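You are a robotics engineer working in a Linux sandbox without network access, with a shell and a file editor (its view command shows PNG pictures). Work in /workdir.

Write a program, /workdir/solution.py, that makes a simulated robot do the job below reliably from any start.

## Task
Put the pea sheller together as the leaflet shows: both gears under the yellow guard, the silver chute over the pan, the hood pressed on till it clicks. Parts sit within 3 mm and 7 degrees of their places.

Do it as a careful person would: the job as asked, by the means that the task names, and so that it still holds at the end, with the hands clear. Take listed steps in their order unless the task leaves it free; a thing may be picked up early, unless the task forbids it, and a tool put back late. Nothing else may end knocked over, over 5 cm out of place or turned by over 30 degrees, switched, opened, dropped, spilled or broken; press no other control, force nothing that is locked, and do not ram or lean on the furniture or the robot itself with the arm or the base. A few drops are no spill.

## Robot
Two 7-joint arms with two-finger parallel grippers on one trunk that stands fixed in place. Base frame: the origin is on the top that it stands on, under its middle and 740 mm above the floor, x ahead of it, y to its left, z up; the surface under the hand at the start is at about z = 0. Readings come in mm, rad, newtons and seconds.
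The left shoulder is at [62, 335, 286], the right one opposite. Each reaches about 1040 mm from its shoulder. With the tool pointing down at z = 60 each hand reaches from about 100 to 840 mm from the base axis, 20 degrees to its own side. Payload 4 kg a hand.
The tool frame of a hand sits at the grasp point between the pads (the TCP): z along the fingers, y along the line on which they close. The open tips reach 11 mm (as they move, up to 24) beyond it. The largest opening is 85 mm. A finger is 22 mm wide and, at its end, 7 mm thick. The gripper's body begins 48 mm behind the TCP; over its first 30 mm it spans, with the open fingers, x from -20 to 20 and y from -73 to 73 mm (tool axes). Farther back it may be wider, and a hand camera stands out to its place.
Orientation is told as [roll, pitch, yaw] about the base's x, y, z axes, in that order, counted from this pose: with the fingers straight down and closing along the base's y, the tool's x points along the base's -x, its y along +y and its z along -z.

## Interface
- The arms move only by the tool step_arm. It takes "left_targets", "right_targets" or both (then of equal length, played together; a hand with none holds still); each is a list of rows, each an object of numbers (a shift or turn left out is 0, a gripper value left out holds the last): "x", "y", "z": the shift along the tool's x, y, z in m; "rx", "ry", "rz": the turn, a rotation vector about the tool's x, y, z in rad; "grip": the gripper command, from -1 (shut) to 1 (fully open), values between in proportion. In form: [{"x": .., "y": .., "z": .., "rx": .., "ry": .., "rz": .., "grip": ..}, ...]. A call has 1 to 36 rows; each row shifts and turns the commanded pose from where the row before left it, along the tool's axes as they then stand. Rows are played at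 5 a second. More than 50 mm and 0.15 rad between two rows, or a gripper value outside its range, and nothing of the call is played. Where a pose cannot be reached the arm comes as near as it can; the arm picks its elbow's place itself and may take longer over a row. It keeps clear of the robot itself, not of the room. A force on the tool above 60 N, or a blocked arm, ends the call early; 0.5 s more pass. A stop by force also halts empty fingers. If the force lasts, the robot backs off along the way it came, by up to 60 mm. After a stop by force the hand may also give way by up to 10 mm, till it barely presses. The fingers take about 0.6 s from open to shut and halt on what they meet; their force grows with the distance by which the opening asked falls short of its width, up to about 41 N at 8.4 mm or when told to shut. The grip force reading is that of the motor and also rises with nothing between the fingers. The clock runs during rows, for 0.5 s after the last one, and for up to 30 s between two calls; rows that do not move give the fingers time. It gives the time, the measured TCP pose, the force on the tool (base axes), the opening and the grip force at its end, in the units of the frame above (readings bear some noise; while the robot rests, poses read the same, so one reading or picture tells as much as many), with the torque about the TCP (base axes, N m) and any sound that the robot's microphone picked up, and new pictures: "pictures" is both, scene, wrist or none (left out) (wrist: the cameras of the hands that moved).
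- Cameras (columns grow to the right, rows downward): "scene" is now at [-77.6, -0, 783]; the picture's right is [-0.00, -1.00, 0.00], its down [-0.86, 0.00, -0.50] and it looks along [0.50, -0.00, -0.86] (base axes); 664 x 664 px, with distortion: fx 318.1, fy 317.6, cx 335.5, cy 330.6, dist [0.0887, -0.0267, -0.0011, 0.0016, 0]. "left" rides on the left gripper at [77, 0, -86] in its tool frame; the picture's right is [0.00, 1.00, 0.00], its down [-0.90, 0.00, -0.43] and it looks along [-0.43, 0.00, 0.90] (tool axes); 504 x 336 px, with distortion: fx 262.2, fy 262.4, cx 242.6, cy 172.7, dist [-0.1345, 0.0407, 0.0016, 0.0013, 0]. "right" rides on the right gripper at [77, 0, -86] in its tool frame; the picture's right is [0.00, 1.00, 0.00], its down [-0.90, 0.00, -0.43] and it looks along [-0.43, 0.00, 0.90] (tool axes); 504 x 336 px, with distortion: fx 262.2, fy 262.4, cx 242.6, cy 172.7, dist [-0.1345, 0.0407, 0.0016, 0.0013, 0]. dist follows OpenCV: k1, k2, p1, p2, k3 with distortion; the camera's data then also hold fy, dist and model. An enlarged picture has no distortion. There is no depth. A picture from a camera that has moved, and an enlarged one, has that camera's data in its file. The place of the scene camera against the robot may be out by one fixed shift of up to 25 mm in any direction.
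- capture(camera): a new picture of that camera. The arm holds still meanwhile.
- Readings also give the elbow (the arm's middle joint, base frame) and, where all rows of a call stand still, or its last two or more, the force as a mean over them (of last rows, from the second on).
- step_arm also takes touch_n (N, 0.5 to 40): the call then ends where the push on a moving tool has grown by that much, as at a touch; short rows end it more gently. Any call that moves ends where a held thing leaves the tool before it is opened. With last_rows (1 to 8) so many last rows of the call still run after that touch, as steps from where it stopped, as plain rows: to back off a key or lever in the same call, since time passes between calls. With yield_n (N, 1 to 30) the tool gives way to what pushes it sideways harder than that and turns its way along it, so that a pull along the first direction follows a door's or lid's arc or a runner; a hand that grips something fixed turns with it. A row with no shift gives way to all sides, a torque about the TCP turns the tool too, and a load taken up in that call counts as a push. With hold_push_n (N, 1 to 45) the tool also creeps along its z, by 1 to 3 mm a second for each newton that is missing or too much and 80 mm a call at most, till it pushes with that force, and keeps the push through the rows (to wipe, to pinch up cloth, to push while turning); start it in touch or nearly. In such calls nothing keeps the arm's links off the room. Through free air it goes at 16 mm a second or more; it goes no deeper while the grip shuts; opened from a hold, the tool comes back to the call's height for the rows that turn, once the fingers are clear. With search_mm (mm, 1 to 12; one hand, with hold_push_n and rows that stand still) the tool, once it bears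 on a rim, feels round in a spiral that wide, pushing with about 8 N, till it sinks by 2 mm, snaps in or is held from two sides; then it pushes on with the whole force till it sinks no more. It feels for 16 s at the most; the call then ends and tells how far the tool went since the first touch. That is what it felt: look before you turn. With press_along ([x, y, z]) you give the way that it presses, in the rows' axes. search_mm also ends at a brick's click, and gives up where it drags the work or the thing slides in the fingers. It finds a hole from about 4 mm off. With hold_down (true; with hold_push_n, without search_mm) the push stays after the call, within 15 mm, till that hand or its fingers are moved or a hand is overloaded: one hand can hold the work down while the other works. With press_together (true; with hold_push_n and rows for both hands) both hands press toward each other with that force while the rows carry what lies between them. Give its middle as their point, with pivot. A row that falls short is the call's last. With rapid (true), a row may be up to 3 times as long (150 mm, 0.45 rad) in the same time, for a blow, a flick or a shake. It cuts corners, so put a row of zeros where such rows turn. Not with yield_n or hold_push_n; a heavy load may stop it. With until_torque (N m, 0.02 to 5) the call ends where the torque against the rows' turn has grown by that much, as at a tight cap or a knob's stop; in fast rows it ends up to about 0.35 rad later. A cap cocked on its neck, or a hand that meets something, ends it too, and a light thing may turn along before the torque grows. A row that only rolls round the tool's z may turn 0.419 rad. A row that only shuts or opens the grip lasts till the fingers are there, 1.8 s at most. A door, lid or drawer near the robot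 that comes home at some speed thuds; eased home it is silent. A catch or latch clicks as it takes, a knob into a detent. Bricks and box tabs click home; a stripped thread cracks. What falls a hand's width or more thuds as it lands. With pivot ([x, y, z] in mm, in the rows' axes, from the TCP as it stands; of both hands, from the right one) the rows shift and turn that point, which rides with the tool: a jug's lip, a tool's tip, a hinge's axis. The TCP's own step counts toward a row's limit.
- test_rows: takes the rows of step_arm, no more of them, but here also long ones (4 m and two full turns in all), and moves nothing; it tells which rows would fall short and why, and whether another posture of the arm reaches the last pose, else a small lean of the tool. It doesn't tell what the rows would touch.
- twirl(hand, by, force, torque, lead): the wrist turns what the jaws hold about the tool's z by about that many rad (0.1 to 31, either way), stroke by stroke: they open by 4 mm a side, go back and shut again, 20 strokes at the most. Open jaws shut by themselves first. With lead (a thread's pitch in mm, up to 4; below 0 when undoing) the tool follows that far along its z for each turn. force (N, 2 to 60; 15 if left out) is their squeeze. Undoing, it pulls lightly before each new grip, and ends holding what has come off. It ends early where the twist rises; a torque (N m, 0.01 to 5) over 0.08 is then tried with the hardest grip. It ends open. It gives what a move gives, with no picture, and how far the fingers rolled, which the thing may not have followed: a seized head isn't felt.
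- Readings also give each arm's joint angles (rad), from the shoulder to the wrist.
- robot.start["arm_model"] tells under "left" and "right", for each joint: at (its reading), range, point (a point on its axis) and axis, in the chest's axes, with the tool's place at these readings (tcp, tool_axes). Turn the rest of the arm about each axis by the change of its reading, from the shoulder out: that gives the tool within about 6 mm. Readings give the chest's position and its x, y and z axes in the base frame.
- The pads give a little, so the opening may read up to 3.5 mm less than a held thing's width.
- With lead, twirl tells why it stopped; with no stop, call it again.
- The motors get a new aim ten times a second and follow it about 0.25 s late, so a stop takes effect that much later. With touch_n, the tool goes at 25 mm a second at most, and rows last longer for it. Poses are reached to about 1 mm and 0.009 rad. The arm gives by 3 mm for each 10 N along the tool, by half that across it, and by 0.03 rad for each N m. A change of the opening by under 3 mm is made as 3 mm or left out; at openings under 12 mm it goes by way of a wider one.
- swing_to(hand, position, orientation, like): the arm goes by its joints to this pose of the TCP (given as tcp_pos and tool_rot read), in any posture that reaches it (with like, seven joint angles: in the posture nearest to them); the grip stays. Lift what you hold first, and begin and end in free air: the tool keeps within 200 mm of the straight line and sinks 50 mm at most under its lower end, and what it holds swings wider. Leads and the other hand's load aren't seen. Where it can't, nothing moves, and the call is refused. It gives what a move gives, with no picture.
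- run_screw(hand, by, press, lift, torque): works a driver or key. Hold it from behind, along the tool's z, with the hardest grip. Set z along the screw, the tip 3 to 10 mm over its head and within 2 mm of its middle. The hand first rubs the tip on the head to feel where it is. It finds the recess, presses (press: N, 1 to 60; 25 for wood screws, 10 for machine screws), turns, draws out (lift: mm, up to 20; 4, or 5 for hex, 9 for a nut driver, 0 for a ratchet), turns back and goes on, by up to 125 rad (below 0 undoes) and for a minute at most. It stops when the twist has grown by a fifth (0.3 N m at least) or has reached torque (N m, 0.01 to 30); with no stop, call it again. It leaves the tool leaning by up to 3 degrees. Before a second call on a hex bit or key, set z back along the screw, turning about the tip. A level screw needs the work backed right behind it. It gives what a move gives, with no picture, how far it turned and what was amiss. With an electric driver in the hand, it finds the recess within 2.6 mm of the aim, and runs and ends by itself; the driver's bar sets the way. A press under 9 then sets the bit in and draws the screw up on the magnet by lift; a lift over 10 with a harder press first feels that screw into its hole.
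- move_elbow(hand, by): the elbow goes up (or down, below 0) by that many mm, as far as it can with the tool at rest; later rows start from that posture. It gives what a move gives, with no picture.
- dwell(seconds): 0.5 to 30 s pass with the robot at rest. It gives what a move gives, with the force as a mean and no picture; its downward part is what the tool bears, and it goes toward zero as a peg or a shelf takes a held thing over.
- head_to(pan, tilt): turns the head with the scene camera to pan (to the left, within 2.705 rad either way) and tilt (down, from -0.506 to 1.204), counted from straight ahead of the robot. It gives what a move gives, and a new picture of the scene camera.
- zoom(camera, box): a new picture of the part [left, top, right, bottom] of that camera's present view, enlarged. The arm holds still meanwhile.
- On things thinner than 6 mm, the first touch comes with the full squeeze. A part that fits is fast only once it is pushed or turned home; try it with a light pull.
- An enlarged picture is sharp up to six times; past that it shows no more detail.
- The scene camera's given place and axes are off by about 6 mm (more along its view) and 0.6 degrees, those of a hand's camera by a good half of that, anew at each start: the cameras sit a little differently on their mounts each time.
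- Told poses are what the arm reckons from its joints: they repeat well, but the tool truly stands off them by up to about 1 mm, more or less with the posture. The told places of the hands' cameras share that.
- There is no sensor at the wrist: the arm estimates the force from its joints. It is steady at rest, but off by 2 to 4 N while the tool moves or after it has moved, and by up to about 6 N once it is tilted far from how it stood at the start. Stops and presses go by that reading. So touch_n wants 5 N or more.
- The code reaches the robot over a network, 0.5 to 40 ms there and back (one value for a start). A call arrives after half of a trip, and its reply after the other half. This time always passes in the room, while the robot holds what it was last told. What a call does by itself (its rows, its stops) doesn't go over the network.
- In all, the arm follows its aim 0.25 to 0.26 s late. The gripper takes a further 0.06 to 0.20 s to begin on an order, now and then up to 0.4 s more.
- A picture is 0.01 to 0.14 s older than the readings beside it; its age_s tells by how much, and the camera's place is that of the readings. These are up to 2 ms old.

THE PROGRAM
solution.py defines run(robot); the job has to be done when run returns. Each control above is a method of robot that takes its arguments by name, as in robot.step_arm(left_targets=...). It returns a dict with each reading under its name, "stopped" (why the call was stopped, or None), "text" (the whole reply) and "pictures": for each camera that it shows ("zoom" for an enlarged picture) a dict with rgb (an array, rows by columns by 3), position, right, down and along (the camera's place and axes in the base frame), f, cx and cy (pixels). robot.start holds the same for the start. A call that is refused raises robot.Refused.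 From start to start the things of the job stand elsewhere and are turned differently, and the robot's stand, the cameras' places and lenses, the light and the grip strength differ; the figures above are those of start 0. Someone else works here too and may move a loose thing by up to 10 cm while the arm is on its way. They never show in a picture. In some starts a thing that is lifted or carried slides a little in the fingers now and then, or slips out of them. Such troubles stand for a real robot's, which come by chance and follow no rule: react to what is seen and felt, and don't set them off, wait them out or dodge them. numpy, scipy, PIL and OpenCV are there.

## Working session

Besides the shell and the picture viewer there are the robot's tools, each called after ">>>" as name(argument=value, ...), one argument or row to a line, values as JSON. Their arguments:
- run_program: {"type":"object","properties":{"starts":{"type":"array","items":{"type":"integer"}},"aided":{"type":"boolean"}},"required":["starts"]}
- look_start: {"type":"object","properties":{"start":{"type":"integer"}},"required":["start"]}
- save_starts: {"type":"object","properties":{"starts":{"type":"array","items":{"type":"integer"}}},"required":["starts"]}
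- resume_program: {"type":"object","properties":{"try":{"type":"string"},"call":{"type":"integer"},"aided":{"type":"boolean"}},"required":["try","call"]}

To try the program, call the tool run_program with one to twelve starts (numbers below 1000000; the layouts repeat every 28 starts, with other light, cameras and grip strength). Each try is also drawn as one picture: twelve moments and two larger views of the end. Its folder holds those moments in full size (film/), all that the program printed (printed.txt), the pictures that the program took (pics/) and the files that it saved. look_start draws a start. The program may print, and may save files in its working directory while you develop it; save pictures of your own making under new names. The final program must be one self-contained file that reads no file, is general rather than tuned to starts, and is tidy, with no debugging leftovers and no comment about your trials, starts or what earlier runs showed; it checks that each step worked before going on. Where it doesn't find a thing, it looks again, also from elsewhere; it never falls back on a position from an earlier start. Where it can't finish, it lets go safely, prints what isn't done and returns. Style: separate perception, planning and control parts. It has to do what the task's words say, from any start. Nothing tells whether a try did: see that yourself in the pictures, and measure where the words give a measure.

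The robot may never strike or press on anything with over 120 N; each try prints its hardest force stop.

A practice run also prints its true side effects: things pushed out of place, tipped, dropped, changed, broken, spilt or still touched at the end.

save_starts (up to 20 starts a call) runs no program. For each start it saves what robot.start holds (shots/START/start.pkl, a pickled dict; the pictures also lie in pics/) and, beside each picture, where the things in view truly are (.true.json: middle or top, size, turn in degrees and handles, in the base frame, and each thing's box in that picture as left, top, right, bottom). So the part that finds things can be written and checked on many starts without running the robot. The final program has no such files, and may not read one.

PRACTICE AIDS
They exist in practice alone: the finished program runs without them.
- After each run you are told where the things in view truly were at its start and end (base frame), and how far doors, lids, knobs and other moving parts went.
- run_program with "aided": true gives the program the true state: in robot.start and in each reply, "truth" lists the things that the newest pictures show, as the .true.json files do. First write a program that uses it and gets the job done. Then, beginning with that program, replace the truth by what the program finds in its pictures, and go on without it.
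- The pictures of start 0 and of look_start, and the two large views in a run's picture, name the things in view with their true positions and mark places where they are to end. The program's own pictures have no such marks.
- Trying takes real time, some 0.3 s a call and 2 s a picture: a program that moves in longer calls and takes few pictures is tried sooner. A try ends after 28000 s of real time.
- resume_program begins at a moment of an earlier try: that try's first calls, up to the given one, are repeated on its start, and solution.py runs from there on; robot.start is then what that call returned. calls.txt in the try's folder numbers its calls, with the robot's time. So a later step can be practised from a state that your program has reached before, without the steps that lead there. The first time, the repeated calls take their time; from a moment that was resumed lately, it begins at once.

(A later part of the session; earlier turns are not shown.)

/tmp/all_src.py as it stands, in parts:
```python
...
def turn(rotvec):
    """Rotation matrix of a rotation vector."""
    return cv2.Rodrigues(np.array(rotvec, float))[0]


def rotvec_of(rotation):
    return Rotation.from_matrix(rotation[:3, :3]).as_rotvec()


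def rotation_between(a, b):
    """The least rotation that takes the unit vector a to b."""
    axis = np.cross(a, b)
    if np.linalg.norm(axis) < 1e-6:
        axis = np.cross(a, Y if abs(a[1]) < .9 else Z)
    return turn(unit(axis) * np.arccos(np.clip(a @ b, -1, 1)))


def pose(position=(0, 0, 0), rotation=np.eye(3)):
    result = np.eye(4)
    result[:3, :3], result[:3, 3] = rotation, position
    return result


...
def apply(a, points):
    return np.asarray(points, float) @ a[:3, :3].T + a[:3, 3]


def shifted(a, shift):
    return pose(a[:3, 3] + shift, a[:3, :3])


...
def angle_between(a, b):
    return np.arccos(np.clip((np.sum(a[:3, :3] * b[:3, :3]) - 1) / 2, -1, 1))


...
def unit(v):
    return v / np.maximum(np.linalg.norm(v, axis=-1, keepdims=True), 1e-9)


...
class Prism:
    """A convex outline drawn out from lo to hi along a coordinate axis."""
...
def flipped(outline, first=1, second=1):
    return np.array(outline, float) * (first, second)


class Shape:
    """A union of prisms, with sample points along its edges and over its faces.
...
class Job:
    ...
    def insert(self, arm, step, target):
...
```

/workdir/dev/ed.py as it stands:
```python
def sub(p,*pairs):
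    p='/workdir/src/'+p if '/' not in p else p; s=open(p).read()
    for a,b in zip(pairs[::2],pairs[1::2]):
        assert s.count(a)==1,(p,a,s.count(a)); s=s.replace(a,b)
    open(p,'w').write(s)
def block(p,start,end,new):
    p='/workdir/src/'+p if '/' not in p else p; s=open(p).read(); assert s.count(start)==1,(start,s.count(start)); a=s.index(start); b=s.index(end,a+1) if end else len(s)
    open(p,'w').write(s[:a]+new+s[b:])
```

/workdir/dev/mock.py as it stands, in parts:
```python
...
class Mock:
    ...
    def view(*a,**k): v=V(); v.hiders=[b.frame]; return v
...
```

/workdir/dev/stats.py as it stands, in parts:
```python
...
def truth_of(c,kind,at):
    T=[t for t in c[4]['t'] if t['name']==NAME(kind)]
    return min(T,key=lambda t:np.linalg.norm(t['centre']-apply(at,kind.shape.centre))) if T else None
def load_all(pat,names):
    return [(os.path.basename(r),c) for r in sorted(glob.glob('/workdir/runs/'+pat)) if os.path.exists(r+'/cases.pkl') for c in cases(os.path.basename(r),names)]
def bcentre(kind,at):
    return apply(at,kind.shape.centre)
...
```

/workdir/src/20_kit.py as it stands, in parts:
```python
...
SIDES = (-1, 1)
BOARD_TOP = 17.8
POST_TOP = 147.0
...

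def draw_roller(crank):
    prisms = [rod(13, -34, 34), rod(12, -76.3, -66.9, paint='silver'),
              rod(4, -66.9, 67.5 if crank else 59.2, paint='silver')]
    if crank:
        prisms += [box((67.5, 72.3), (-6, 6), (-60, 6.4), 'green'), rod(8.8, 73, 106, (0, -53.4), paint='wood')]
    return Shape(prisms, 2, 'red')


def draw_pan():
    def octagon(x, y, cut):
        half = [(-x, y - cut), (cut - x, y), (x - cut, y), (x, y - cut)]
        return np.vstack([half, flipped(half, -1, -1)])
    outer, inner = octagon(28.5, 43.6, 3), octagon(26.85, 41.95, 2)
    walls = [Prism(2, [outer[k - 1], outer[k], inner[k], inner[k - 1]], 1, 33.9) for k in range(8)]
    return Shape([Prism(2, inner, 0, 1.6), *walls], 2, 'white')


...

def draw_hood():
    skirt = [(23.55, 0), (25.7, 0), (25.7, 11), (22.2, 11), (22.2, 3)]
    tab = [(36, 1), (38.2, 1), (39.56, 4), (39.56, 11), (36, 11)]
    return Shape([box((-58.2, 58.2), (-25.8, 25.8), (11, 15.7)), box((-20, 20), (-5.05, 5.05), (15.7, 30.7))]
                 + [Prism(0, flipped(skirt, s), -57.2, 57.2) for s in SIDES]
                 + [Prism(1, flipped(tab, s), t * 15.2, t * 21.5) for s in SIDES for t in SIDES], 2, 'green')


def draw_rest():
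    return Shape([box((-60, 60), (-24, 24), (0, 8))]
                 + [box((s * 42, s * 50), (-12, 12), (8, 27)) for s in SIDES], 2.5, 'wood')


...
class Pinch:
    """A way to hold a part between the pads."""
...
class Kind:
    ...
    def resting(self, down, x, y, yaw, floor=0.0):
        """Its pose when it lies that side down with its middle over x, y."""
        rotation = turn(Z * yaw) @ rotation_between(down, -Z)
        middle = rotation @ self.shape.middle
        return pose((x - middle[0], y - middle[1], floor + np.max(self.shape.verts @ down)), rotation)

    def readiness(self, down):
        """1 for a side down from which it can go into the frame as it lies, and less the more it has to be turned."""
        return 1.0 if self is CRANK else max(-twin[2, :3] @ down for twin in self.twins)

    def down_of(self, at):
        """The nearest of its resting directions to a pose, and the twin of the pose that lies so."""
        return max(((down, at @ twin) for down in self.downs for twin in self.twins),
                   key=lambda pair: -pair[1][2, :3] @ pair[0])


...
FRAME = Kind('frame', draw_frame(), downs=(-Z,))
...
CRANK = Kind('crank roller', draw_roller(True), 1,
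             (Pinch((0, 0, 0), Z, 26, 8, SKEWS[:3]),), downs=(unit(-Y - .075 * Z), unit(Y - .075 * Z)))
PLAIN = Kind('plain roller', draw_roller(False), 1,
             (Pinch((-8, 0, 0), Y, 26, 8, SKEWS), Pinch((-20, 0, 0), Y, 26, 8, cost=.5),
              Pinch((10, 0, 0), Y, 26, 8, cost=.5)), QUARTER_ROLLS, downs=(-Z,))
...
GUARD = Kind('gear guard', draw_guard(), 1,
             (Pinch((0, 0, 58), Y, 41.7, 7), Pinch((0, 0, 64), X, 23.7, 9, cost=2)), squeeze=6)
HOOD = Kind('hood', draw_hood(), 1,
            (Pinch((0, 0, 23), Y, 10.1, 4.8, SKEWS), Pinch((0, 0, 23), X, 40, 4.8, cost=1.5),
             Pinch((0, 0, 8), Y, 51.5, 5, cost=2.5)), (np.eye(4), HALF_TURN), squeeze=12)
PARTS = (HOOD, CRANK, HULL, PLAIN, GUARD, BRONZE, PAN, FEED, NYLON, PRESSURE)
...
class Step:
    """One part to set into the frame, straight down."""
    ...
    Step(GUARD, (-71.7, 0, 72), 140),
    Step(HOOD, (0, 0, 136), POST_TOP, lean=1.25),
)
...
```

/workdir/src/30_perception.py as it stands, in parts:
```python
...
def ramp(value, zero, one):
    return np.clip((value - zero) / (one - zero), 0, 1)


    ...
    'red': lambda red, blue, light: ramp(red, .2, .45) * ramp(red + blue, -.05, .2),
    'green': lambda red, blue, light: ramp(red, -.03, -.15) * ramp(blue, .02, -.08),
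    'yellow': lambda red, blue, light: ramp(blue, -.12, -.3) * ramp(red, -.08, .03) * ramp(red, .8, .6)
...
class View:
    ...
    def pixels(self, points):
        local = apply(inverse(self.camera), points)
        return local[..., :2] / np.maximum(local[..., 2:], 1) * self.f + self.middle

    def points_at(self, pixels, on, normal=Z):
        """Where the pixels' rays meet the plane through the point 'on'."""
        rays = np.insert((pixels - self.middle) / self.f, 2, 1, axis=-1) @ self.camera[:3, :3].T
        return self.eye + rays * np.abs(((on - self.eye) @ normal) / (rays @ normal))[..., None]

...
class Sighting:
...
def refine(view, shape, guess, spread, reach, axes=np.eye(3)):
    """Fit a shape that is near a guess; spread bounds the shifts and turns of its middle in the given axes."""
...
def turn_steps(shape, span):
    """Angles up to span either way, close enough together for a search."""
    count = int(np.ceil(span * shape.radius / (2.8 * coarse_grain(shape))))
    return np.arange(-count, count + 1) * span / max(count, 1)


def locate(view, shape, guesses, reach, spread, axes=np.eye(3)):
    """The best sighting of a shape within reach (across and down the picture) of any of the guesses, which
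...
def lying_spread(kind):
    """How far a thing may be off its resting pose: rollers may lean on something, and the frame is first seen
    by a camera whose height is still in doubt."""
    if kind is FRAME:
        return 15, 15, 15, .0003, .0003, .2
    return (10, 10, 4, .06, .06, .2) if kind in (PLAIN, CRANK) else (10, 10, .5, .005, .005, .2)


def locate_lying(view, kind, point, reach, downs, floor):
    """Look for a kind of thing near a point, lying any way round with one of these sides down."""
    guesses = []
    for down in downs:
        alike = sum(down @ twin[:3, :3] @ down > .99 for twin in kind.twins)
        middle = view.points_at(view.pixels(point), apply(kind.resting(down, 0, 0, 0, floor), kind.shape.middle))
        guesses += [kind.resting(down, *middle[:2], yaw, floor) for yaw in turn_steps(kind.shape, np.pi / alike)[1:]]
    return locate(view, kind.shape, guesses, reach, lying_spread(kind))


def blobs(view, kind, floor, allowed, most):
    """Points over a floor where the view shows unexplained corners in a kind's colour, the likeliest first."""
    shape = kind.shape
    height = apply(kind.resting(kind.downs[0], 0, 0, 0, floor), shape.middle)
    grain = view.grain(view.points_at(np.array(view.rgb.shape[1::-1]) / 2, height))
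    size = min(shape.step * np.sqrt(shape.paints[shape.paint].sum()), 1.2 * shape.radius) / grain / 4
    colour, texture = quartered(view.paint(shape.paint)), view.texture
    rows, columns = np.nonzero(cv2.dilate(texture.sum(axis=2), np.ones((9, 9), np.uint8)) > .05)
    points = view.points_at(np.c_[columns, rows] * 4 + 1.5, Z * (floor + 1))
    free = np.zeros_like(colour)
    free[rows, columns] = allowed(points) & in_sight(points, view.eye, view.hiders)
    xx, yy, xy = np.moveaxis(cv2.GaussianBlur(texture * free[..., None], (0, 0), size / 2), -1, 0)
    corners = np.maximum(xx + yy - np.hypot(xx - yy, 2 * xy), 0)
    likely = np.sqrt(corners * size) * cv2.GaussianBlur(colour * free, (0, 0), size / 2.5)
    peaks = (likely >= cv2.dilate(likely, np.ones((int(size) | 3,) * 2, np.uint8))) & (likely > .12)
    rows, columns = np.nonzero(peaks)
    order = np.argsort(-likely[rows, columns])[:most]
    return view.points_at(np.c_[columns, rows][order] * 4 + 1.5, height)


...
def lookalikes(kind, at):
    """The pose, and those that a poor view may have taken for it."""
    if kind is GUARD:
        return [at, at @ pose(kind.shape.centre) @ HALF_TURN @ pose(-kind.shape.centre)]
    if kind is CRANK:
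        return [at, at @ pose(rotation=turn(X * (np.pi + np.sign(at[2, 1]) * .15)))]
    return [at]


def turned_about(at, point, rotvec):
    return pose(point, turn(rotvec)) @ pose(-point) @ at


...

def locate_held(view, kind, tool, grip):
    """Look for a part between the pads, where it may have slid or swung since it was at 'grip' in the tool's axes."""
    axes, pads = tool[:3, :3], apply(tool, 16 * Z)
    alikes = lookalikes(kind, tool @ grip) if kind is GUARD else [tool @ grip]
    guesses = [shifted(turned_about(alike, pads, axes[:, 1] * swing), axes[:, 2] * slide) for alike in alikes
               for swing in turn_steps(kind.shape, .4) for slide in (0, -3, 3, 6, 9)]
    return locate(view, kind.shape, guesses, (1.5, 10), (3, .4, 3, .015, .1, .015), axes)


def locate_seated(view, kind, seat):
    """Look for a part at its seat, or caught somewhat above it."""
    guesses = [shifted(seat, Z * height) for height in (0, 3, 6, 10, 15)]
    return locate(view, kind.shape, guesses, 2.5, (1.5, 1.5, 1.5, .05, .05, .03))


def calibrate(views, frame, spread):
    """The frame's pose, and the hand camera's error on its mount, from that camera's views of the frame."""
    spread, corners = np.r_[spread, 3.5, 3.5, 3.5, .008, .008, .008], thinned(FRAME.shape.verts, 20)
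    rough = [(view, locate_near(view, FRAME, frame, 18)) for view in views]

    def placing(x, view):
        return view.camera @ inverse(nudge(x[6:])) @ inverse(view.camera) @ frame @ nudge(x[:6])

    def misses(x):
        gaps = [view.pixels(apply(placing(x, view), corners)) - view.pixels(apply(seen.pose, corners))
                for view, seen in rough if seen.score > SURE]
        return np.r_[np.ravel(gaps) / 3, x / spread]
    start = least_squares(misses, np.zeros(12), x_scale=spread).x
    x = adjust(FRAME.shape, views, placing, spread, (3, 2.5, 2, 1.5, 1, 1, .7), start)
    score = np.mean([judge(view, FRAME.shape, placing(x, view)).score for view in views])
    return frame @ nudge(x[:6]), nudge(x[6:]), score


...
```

>>> resume_program(
  try="011_start21",
  call=248,
  aided=true,
)

```text
start 21: the program ran to its end; ended at 373 s after 4 calls; force stops 0; side effects: sheller hull is still touched; picture: runs/013_start21/film.png
truly, at the start (base frame, mm): pea pan middle [794.0, 137.0, 17.0], turned 92.0 degrees; bronze bearing middle [315.0, -99.0, 7.0], turned -116.0 degrees; bronze bearing middle [554.0, -262.0, 7.0], turned 69.0 degrees; nylon bearing middle [495.0, -239.0, 13.0], turned -46.0 degrees; nylon bearing middle [453.0, 82.0, 13.0], turned 177.0 degrees; pressure block middle [436.0, 187.0, 10.0], turned 166.0 degrees; pressure block middle [77.0, -53.0, 10.0], turned 158.0 degrees; crank roller middle [765.0, -188.0, 11.0], turned 8.0 degrees; plain roller middle [579.0, 76.0, 13.0], turned 151.0 degrees; feed chute middle [171.0, -171.0, 23.0], turned 125.0 degrees; hull chute middle [338.0, -202.0, 18.0], turned 167.0 degrees; gear guard middle [291.0, 15.0, 38.0], turned 78.0 degrees; roller hood middle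 [973.0, 58.0, 16.0], turned -56.0 degrees
truly, at the end (base frame, mm): pea pan middle [490.0, -98.0, 35.0], turned 0.0 degrees; bronze bearing middle [444.0, -30.0, 93.0], turned 180.0 degrees; bronze bearing middle [536.0, -30.0, 93.0], turned 0.0 degrees; nylon bearing middle [444.0, -30.0, 113.0], turned 0.0 degrees; nylon bearing middle [536.0, -30.0, 113.0], turned -180.0 degrees; pressure block middle [444.0, -29.0, 137.0], turned 179.0 degrees; pressure block middle [536.0, -29.0, 137.0], turned 180.0 degrees; crank roller middle [508.0, -30.0, 74.0], turned 0.0 degrees; plain roller middle [481.0, -30.0, 126.0], turned 0.0 degrees; feed chute middle [171.0, -171.0, 23.0], turned 125.0 degrees; hull chute middle [490.0, 25.0, 108.0], turned 0.0 degrees; gear guard middle [291.0, 15.0, 38.0], turned 78.0 degrees; roller hood middle [973.0, 58.0, 16.0], turned -56.0 degrees; roller rest middle [740.0, -10.0, 14.0], turned 0.0 degrees; leaflet middle [705.0, 317.0, 133.0], turned -4.0 degrees
l got", 't': 362.3, 'stopped in row 18 (right hand)': "the force on the tool changed by as much as was asked; the commanded pose now lies on the row's line, as far along as the tool got", 'arm_model': {'left': {'at': [0.25133, 0.12165, -0.40317, 1.46189, 0.04608, 1.56504, 2.48535], 'range': [[-3.05433, 3.05433], [-2.19911, 2.19911], [-3.05433, 3.05433], [0.03491, 2.53073], [-3.05433, 3.05433], [-2.04204, 2.04204], [-3.05433, 3 [{'name': 'hull chute', 'centre': [493.0, 24.0, 118.0], 'size': [103.0, 63.0, 36.0], 'yaw': 0.0, 'tilt': 3, 'foot_top_z': [98.0, 139.0]}, {'name': 'roller hood', 'centre': [973.0, 58.0, 16.0], 'size': [117.0, 53.0, 31.0], 'yaw': -56.0, 'tilt': 0, 'foot_top_z': [0.0, 31.0]}]
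search [489.4, 26.6, 112.5] [0.005, 0.107, 1.571] [0.4, 0.3, 2.3] {'stopped': 'stopped in row 5 (right hand): it sank and bears again, or is held from two sides; the commanded pose is now the measured one', 't': 370.4, 'the right tool went since the first touch': [-2.6, 0.4, -15.8], 'stopped in row 5 (right hand)': 'it sank and bears again, or is held from two sides; the commanded pose is now the measured one'} [{'name': 'hull chute', 'centre': [490.0, 25.0, 102.0], 'size': [103.0, 63.0, 36.0], 'yaw': 0.0, 'tilt': 4, 'foot_top_z': [82.0, 122.0]}, {'name': 'roller hood', 'centre': [973.0, 58.0, 16.0], 'size': [117.0, 53.0, 31.0], 'yaw': -56.0, 'tilt': 0, 'foot_top_z': [0.0, 31.0]}]
up [489.4, 26.4, 114.1] [0.007, 0.104, 1.571] [1.4, 0.3, -0.9] {'stopped': None, 't': 371.2} [{'name': 'hull chute', 'centre': [490.0, 25.0, 104.0], 'size': [103.0, 63.0, 36.0], 'yaw': 0.0, 'tilt': 3, 'foot_top_z': [84.0, 124.0]}, {'name': 'roller hood', 'centre': [973.0, 58.0, 16.0], 'size': [117.0, 53.0, 31.0], 'yaw': -56.0, 'tilt': 0, 'foot_top_z': [0.0, 31.0]}]
up [489.7, 26.4, 116.3] [0.007, 0.104, 1.571] [1.7, 0.2, -0.2] {'stopped': None, 't': 371.9} [{'name': 'hull chute', 'centre': [490.0, 25.0, 106.0], 'size': [103.0, 63.0, 36.0], 'yaw': 0.0, 'tilt': 3, 'foot_top_z': [86.0, 126.0]}, {'name': 'roller hood', 'centre': [973.0, 58.0, 16.0], 'size': [117.0, 53.0, 31.0], 'yaw': -56.0, 'tilt': 0, 'foot_top_z': [0.0, 31.0]}]
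up [489.9, 26.3, 118.3] [0.007, 0.104, 1.571] [0.9, 0.7, -0.1] {'stopped': None, 't': 372.6} [{'name': 'hull chute', 'centre': [490.0, 25.0, 108.0], 'size': [103.0, 63.0, 36.0], 'yaw': 0.0, 'tilt': 3, 'foot_top_z': [88.0, 128.0]}, {'name': 'roller hood', 'centre': [973.0, 58.0, 16.0], 'size': [117.0, 53.0, 31.0], 'yaw': -56.0, 'tilt': 0, 'foot_top_z': [0.0, 31.0]}]
```

```bash
cd /workdir && python - <<'E'
import sys; sys.path.insert(0,'dev')
from ed import *
# ---- kit
block('20_kit.py','def draw_roller','def draw_pan','''def draw_roller(crank):
    prisms = [rod(12.9, -34, 34), rod(11.9, -76, -66.9, paint='silver'),
              rod(4, -66.9, 66.5 if crank else 59, paint='silver')]
    if crank:
        prisms += [box((66.5, 72.3), (-6, 6), (-59.2, 6.7), 'shade'), rod(8.5, 73.6, 107.5, (0, -53.4), paint='shade')]
    return Shape(prisms, 2, 'red')


''')
block('20_kit.py','def draw_hood','def draw_rest','''def draw_hood():
    skirt = [(23.55, 0), (26.1, 0), (26.1, 11), (22.2, 11), (22.2, 3)]
    tab = [(36, 1), (38.2, 1), (39.56, 4), (39.56, 11), (36, 11)]
    handle = [(-4.4, 15.45), (4.4, 15.45), (4.4, 29.3), (2.7, 31), (-2.7, 31), (-4.4, 29.3)]
    return Shape([box((-59, 59), (-26.2, 26.2), (11, 15.45)), Prism(0, handle, -20.25, 20.25)]
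                 + [Prism(0, flipped(skirt, s), -57.2, 57.2) for s in SIDES]
                 + [Prism(1, flipped(tab, s), t * 15.2, t * 21.5) for s in SIDES for t in SIDES], 2, 'green')


''')
sub('20_kit.py','unit(-Y - .075 * Z), unit(Y - .075 * Z)','unit(-Y - .082 * Z), unit(Y - .082 * Z)',
 'Pinch((0, 0, 23), X, 40, 4.8, cost=1.5)','Pinch((0, 0, 23), X, 44, 4.8, cost=1.5)',
 'Pinch((0, 0, 8), Y, 51.5, 5, cost=2.5)','Pinch((0, 0, 8), Y, 52.4, 5, cost=2.5)',
 'Step(HOOD, (0, 0, 136), POST_TOP, lean=1.25)','Step(HOOD, (0, 0, 139.5), POST_TOP, lean=.6)')
# ---- perception
sub('30_perception.py',"'green': lambda red, blue, light: ramp(red, -.03, -.15) * ramp(blue, .02, -.08)","'green': lambda red, blue, light: ramp(red, .06, -.06) * ramp(blue, .02, -.08)")
block('30_perception.py','def locate_lying','def blobs','''def grounded(view, kind, seen):
    """A sighting, slid along the line of sight onto the table or the board if it all but rests there."""
    down, twin = kind.down_of(seen.pose)
    middle = apply(seen.pose, kind.shape.middle)
    level = turned_about(seen.pose, middle, rotvec_of(rotation_between(twin[:3, :3] @ down, -Z)))
    lift = min(np.array([0, BOARD_TOP]) - apply(level, kind.shape.verts)[:, 2].min(), key=abs)
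    if kind is FRAME or abs(lift) > 5 or angle_between(level, seen.pose) > .09:
        return seen
    ray = middle - view.eye
    return Sighting(shifted(level, ray * lift / ray[2]), seen.score, seen.shown)


def likelihood(kind, seen):
    """A sighting's score, less something where the part would be lying in an unusual way."""
    return seen.score - .14 * (kind.readiness(kind.down_of(seen.pose)[0]) < .99)


def locate_lying(view, kind, point, reach, downs, floor):
    """Look for a kind of thing near a point, lying any way round with one of these sides down."""
    sightings = []
    for _, group in itertools.groupby(downs, lambda down: kind.readiness(down) > .99):
        guesses = []
        for down in group:
            alike = sum(down @ twin[:3, :3] @ down > .99 for twin in kind.twins)
            middle = view.points_at(view.pixels(point), apply(kind.resting(down, 0, 0, 0, floor), kind.shape.middle))
            guesses += [kind.resting(down, *middle[:2], yaw, floor)
                        for yaw in turn_steps(kind.shape, np.pi / alike)[1:]]
        sightings.append(locate(view, kind.shape, guesses, reach, lying_spread(kind)))
    return grounded(view, kind, max(sightings, key=lambda seen: likelihood(kind, seen)))


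''')
sub('30_perception.py','''turn(X * (np.pi + np.sign(at[2, 1]) * .15))''','''turn(X * (np.pi + np.sign(at[2, 1]) * .164))''',
'''    return locate(view, kind.shape, guesses, reach, lying_spread(kind))


def locate_held''','''    return grounded(view, kind, locate(view, kind.shape, guesses, reach, lying_spread(kind)))


def locate_held''')
block('30_perception.py','def locate_held','def calibrate','''def locate_held(view, kind, tool, grip):
    """Look for a part between the pads, where it may have slid or swung since it was at 'grip' in the tool's axes."""
    axes, pads = tool[:3, :3], apply(tool, 16 * Z)
    alikes = lookalikes(kind, tool @ grip) if kind is GUARD else [tool @ grip]

    def within(swing, slides):
        guesses = [shifted(turned_about(alike, pads, axes[:, 1] * angle), axes[:, 2] * slide)
                   for alike in alikes for angle in turn_steps(kind.shape, swing) for slide in slides]
        return locate(view, kind.shape, guesses, (1.5, 4 + 14 * swing), (3, .4, 3, .015, .1, .015), axes)
    near, far = within(.07, (0, 2)), within(.45, (0, -3, 3, 6, 9))
    return far if far.score > near.score + .02 + .3 * angle_between(far.pose, near.pose) else near


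def locate_seated(view, kind, seat):
    """Look for a part at its seat or, if it isn't plainly there, caught above it. A crank may still be swinging."""
    shape = PLAIN.shape if kind is CRANK else kind.shape
    spread = (1, 1, 1, .02, .02, .02)
    home = refine(view, shape, seat, spread, 2)
    caught = locate(view, shape, [shifted(seat, Z * height) for height in range(4, 65, 4)], 3, spread)
    return caught if caught.score > home.score + .15 else home


''')
E
cat > /tmp/t.py <<'E'
import sys; sys.path.insert(0,'/workdir/dev')
from stats import *
name=sys.argv[1]; D=collections.defaultdict(list); t0=time.time()
for run,c in load_all(sys.argv[2],[name]):
    k=c[2][1]
    if k is FRAME: continue
    a=list(c[2])
    if name=='locate_seated' and k is HOOD: a[2]=shifted(a[2],3.5*Z)
    r=getattr(lib,name)(*a); t=truth_of(c,k,r.pose)
    if t is None: continue
    e=bcentre(k,r.pose)-t['centre']; tilt=np.degrees(np.arccos(np.clip(r.pose[2,2],-1,1))); dt=min(abs(tilt-t['tilt']),abs(180-tilt-t['tilt'])) if k not in(PLAIN,CRANK) else 0
    if name=='locate_seated': e=apply(r.pose,k.shape.middle)-apply(a[2],k.shape.middle)
    D[k.name].append((r.score,np.hypot(*e[:2]),e[2],dt))
    if np.hypot(*e[:2])>2.8 or abs(e[2])>2.5 or dt>3.5 or r.score<.55: print('  ',run[4:],c[1],k.name,'%.2f (was %.2f)'%(r.score,c[3].score),e,'tilt %.1f/%d'%(tilt,t['tilt']),'shown %.2f'%r.shown)
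for k,v in D.items(): v=np.array(v); print(name,k,len(v),'score',np.percentile(v[:,0],[0,20,50]),'xy',np.nanpercentile(v[:,1],[50,90]),'z',np.nanpercentile(v[:,2],[10,50,90]),'tilt',np.nanpercentile(v[:,3],[50,90]))
print(time.time()-t0)
E
cp /tmp/t.py dev/rerun.py; export OMP_NUM_THREADS=1 OPENBLAS_NUM_THREADS=1; (python dev/rerun.py locate_held '011*' > /tmp/a.txt 2>&1 & python dev/rerun.py locate_seated '011*' > /tmp/b.txt 2>&1; wait); cat /tmp/a.txt /tmp/b.txt
```

```text
   start0 224 pressure block 0.77 (was 0.74) [ 0.63 -0.33 -0.69] tilt 6.8/0 shown 0.90
   start21 47 pea pan 0.70 (was 0.70) [ 2.23  1.77 -0.02] tilt 0.4/0 shown 0.92
locate_held pea pan 15 score [0.64 0.74 0.83] xy [1.07 1.75] z [-0.45 -0.13  0.53] tilt [0.39 0.78]
locate_held bronze bearing 19 score [0.79 0.86 0.89] xy [0.7  1.02] z [-0.26  0.04  0.73] tilt [0.4 0.6]
locate_held crank roller 8 score [0.7  0.73 0.74] xy [1.27 1.77] z [-0.53  0.41  0.95] tilt [0. 0.]
locate_held nylon bearing 10 score [0.85 0.86 0.87] xy [0.81 1.01] z [-0.79  0.39  0.47] tilt [0.48 0.88]
locate_held plain roller 6 score [0.72 0.75 0.77] xy [0.48 0.75] z [-0.56  0.12  0.35] tilt [0. 0.]
locate_held pressure block 13 score [0.77 0.83 0.86] xy [0.71 1.41] z [-1.04 -0.66 -0.12] tilt [0.52 1.11]
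locate_held hull chute 10 score [0.83 0.84 0.85] xy [0.88 1.33] z [-0.16  0.04  0.62] tilt [0.57 0.69]
locate_held feed chute 5 score [0.77 0.77 0.81] xy [0.84 1.05] z [-0.09  0.34  0.99] tilt [0.37 0.76]
locate_held gear guard 5 score [0.89 0.9  0.91] xy [0.68 1.16] z [-1.35  0.07  0.43] tilt [0.32 0.45]
locate_held hood 6 score [0.69 0.8  0.85] xy [0.76 2.18] z [-1.35 -0.91  0.7 ] tilt [0.89 1.95]
62.768227100372314
   start21 91 bronze bearing 0.72 (was 0.74) [-1.61  1.57  3.06] tilt 1.4/0 shown 0.50
   start21 108 bronze bearing 0.53 (was 0.53) [-1.28  0.27  0.67] tilt 0.2/0 shown 0.53
   start8 74 bronze bearing 0.90 (was 0.92) [-0.56  0.5   2.68] tilt 0.1/0 shown 0.41
locate_seated pea pan 11 score [0.62 0.75 0.85] xy [0.93 1.35] z [-0.47 -0.09  0.25] tilt [0.52 0.84]
locate_seated bronze bearing 18 score [0.53 0.89 0.91] xy [0.73 1.28] z [-0.26  0.1   2.32] tilt [0.28 0.72]
locate_seated crank roller 5 score [0.63 0.67 0.7 ] xy [0.89 1.28] z [-0.04  0.03  0.47] tilt [0. 0.]
locate_seated nylon bearing 10 score [0.83 0.88 0.91] xy [0.78 1.73] z [0.79 1.32 2.08] tilt [0.31 0.89]
locate_seated plain roller 5 score [0.69 0.72 0.75] xy [0.61 1.13] z [-0.73 -0.26  0.21] tilt [0. 0.]
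locate_seated pressure block 10 score [0.89 0.91 0.92] xy [0.39 0.66] z [-0.58 -0.32  0.39] tilt [0.43 0.67]
locate_seated hull chute 5 score [0.88 0.89 0.9 ] xy [1.07 1.72] z [-1.62 -1.04 -0.75] tilt [0.59 1.3 ]
locate_seated feed chute 5 score [0.78 0.79 0.85] xy [1.13 1.62] z [-1.03 -0.8  -0.58] tilt [0.71 1.07]
locate_seated gear guard 5 score [0.77 0.81 0.9 ] xy [0.56 1.18] z [-0.56  0.24  0.48] tilt [1.42 2.46]
18.578646183013916
```

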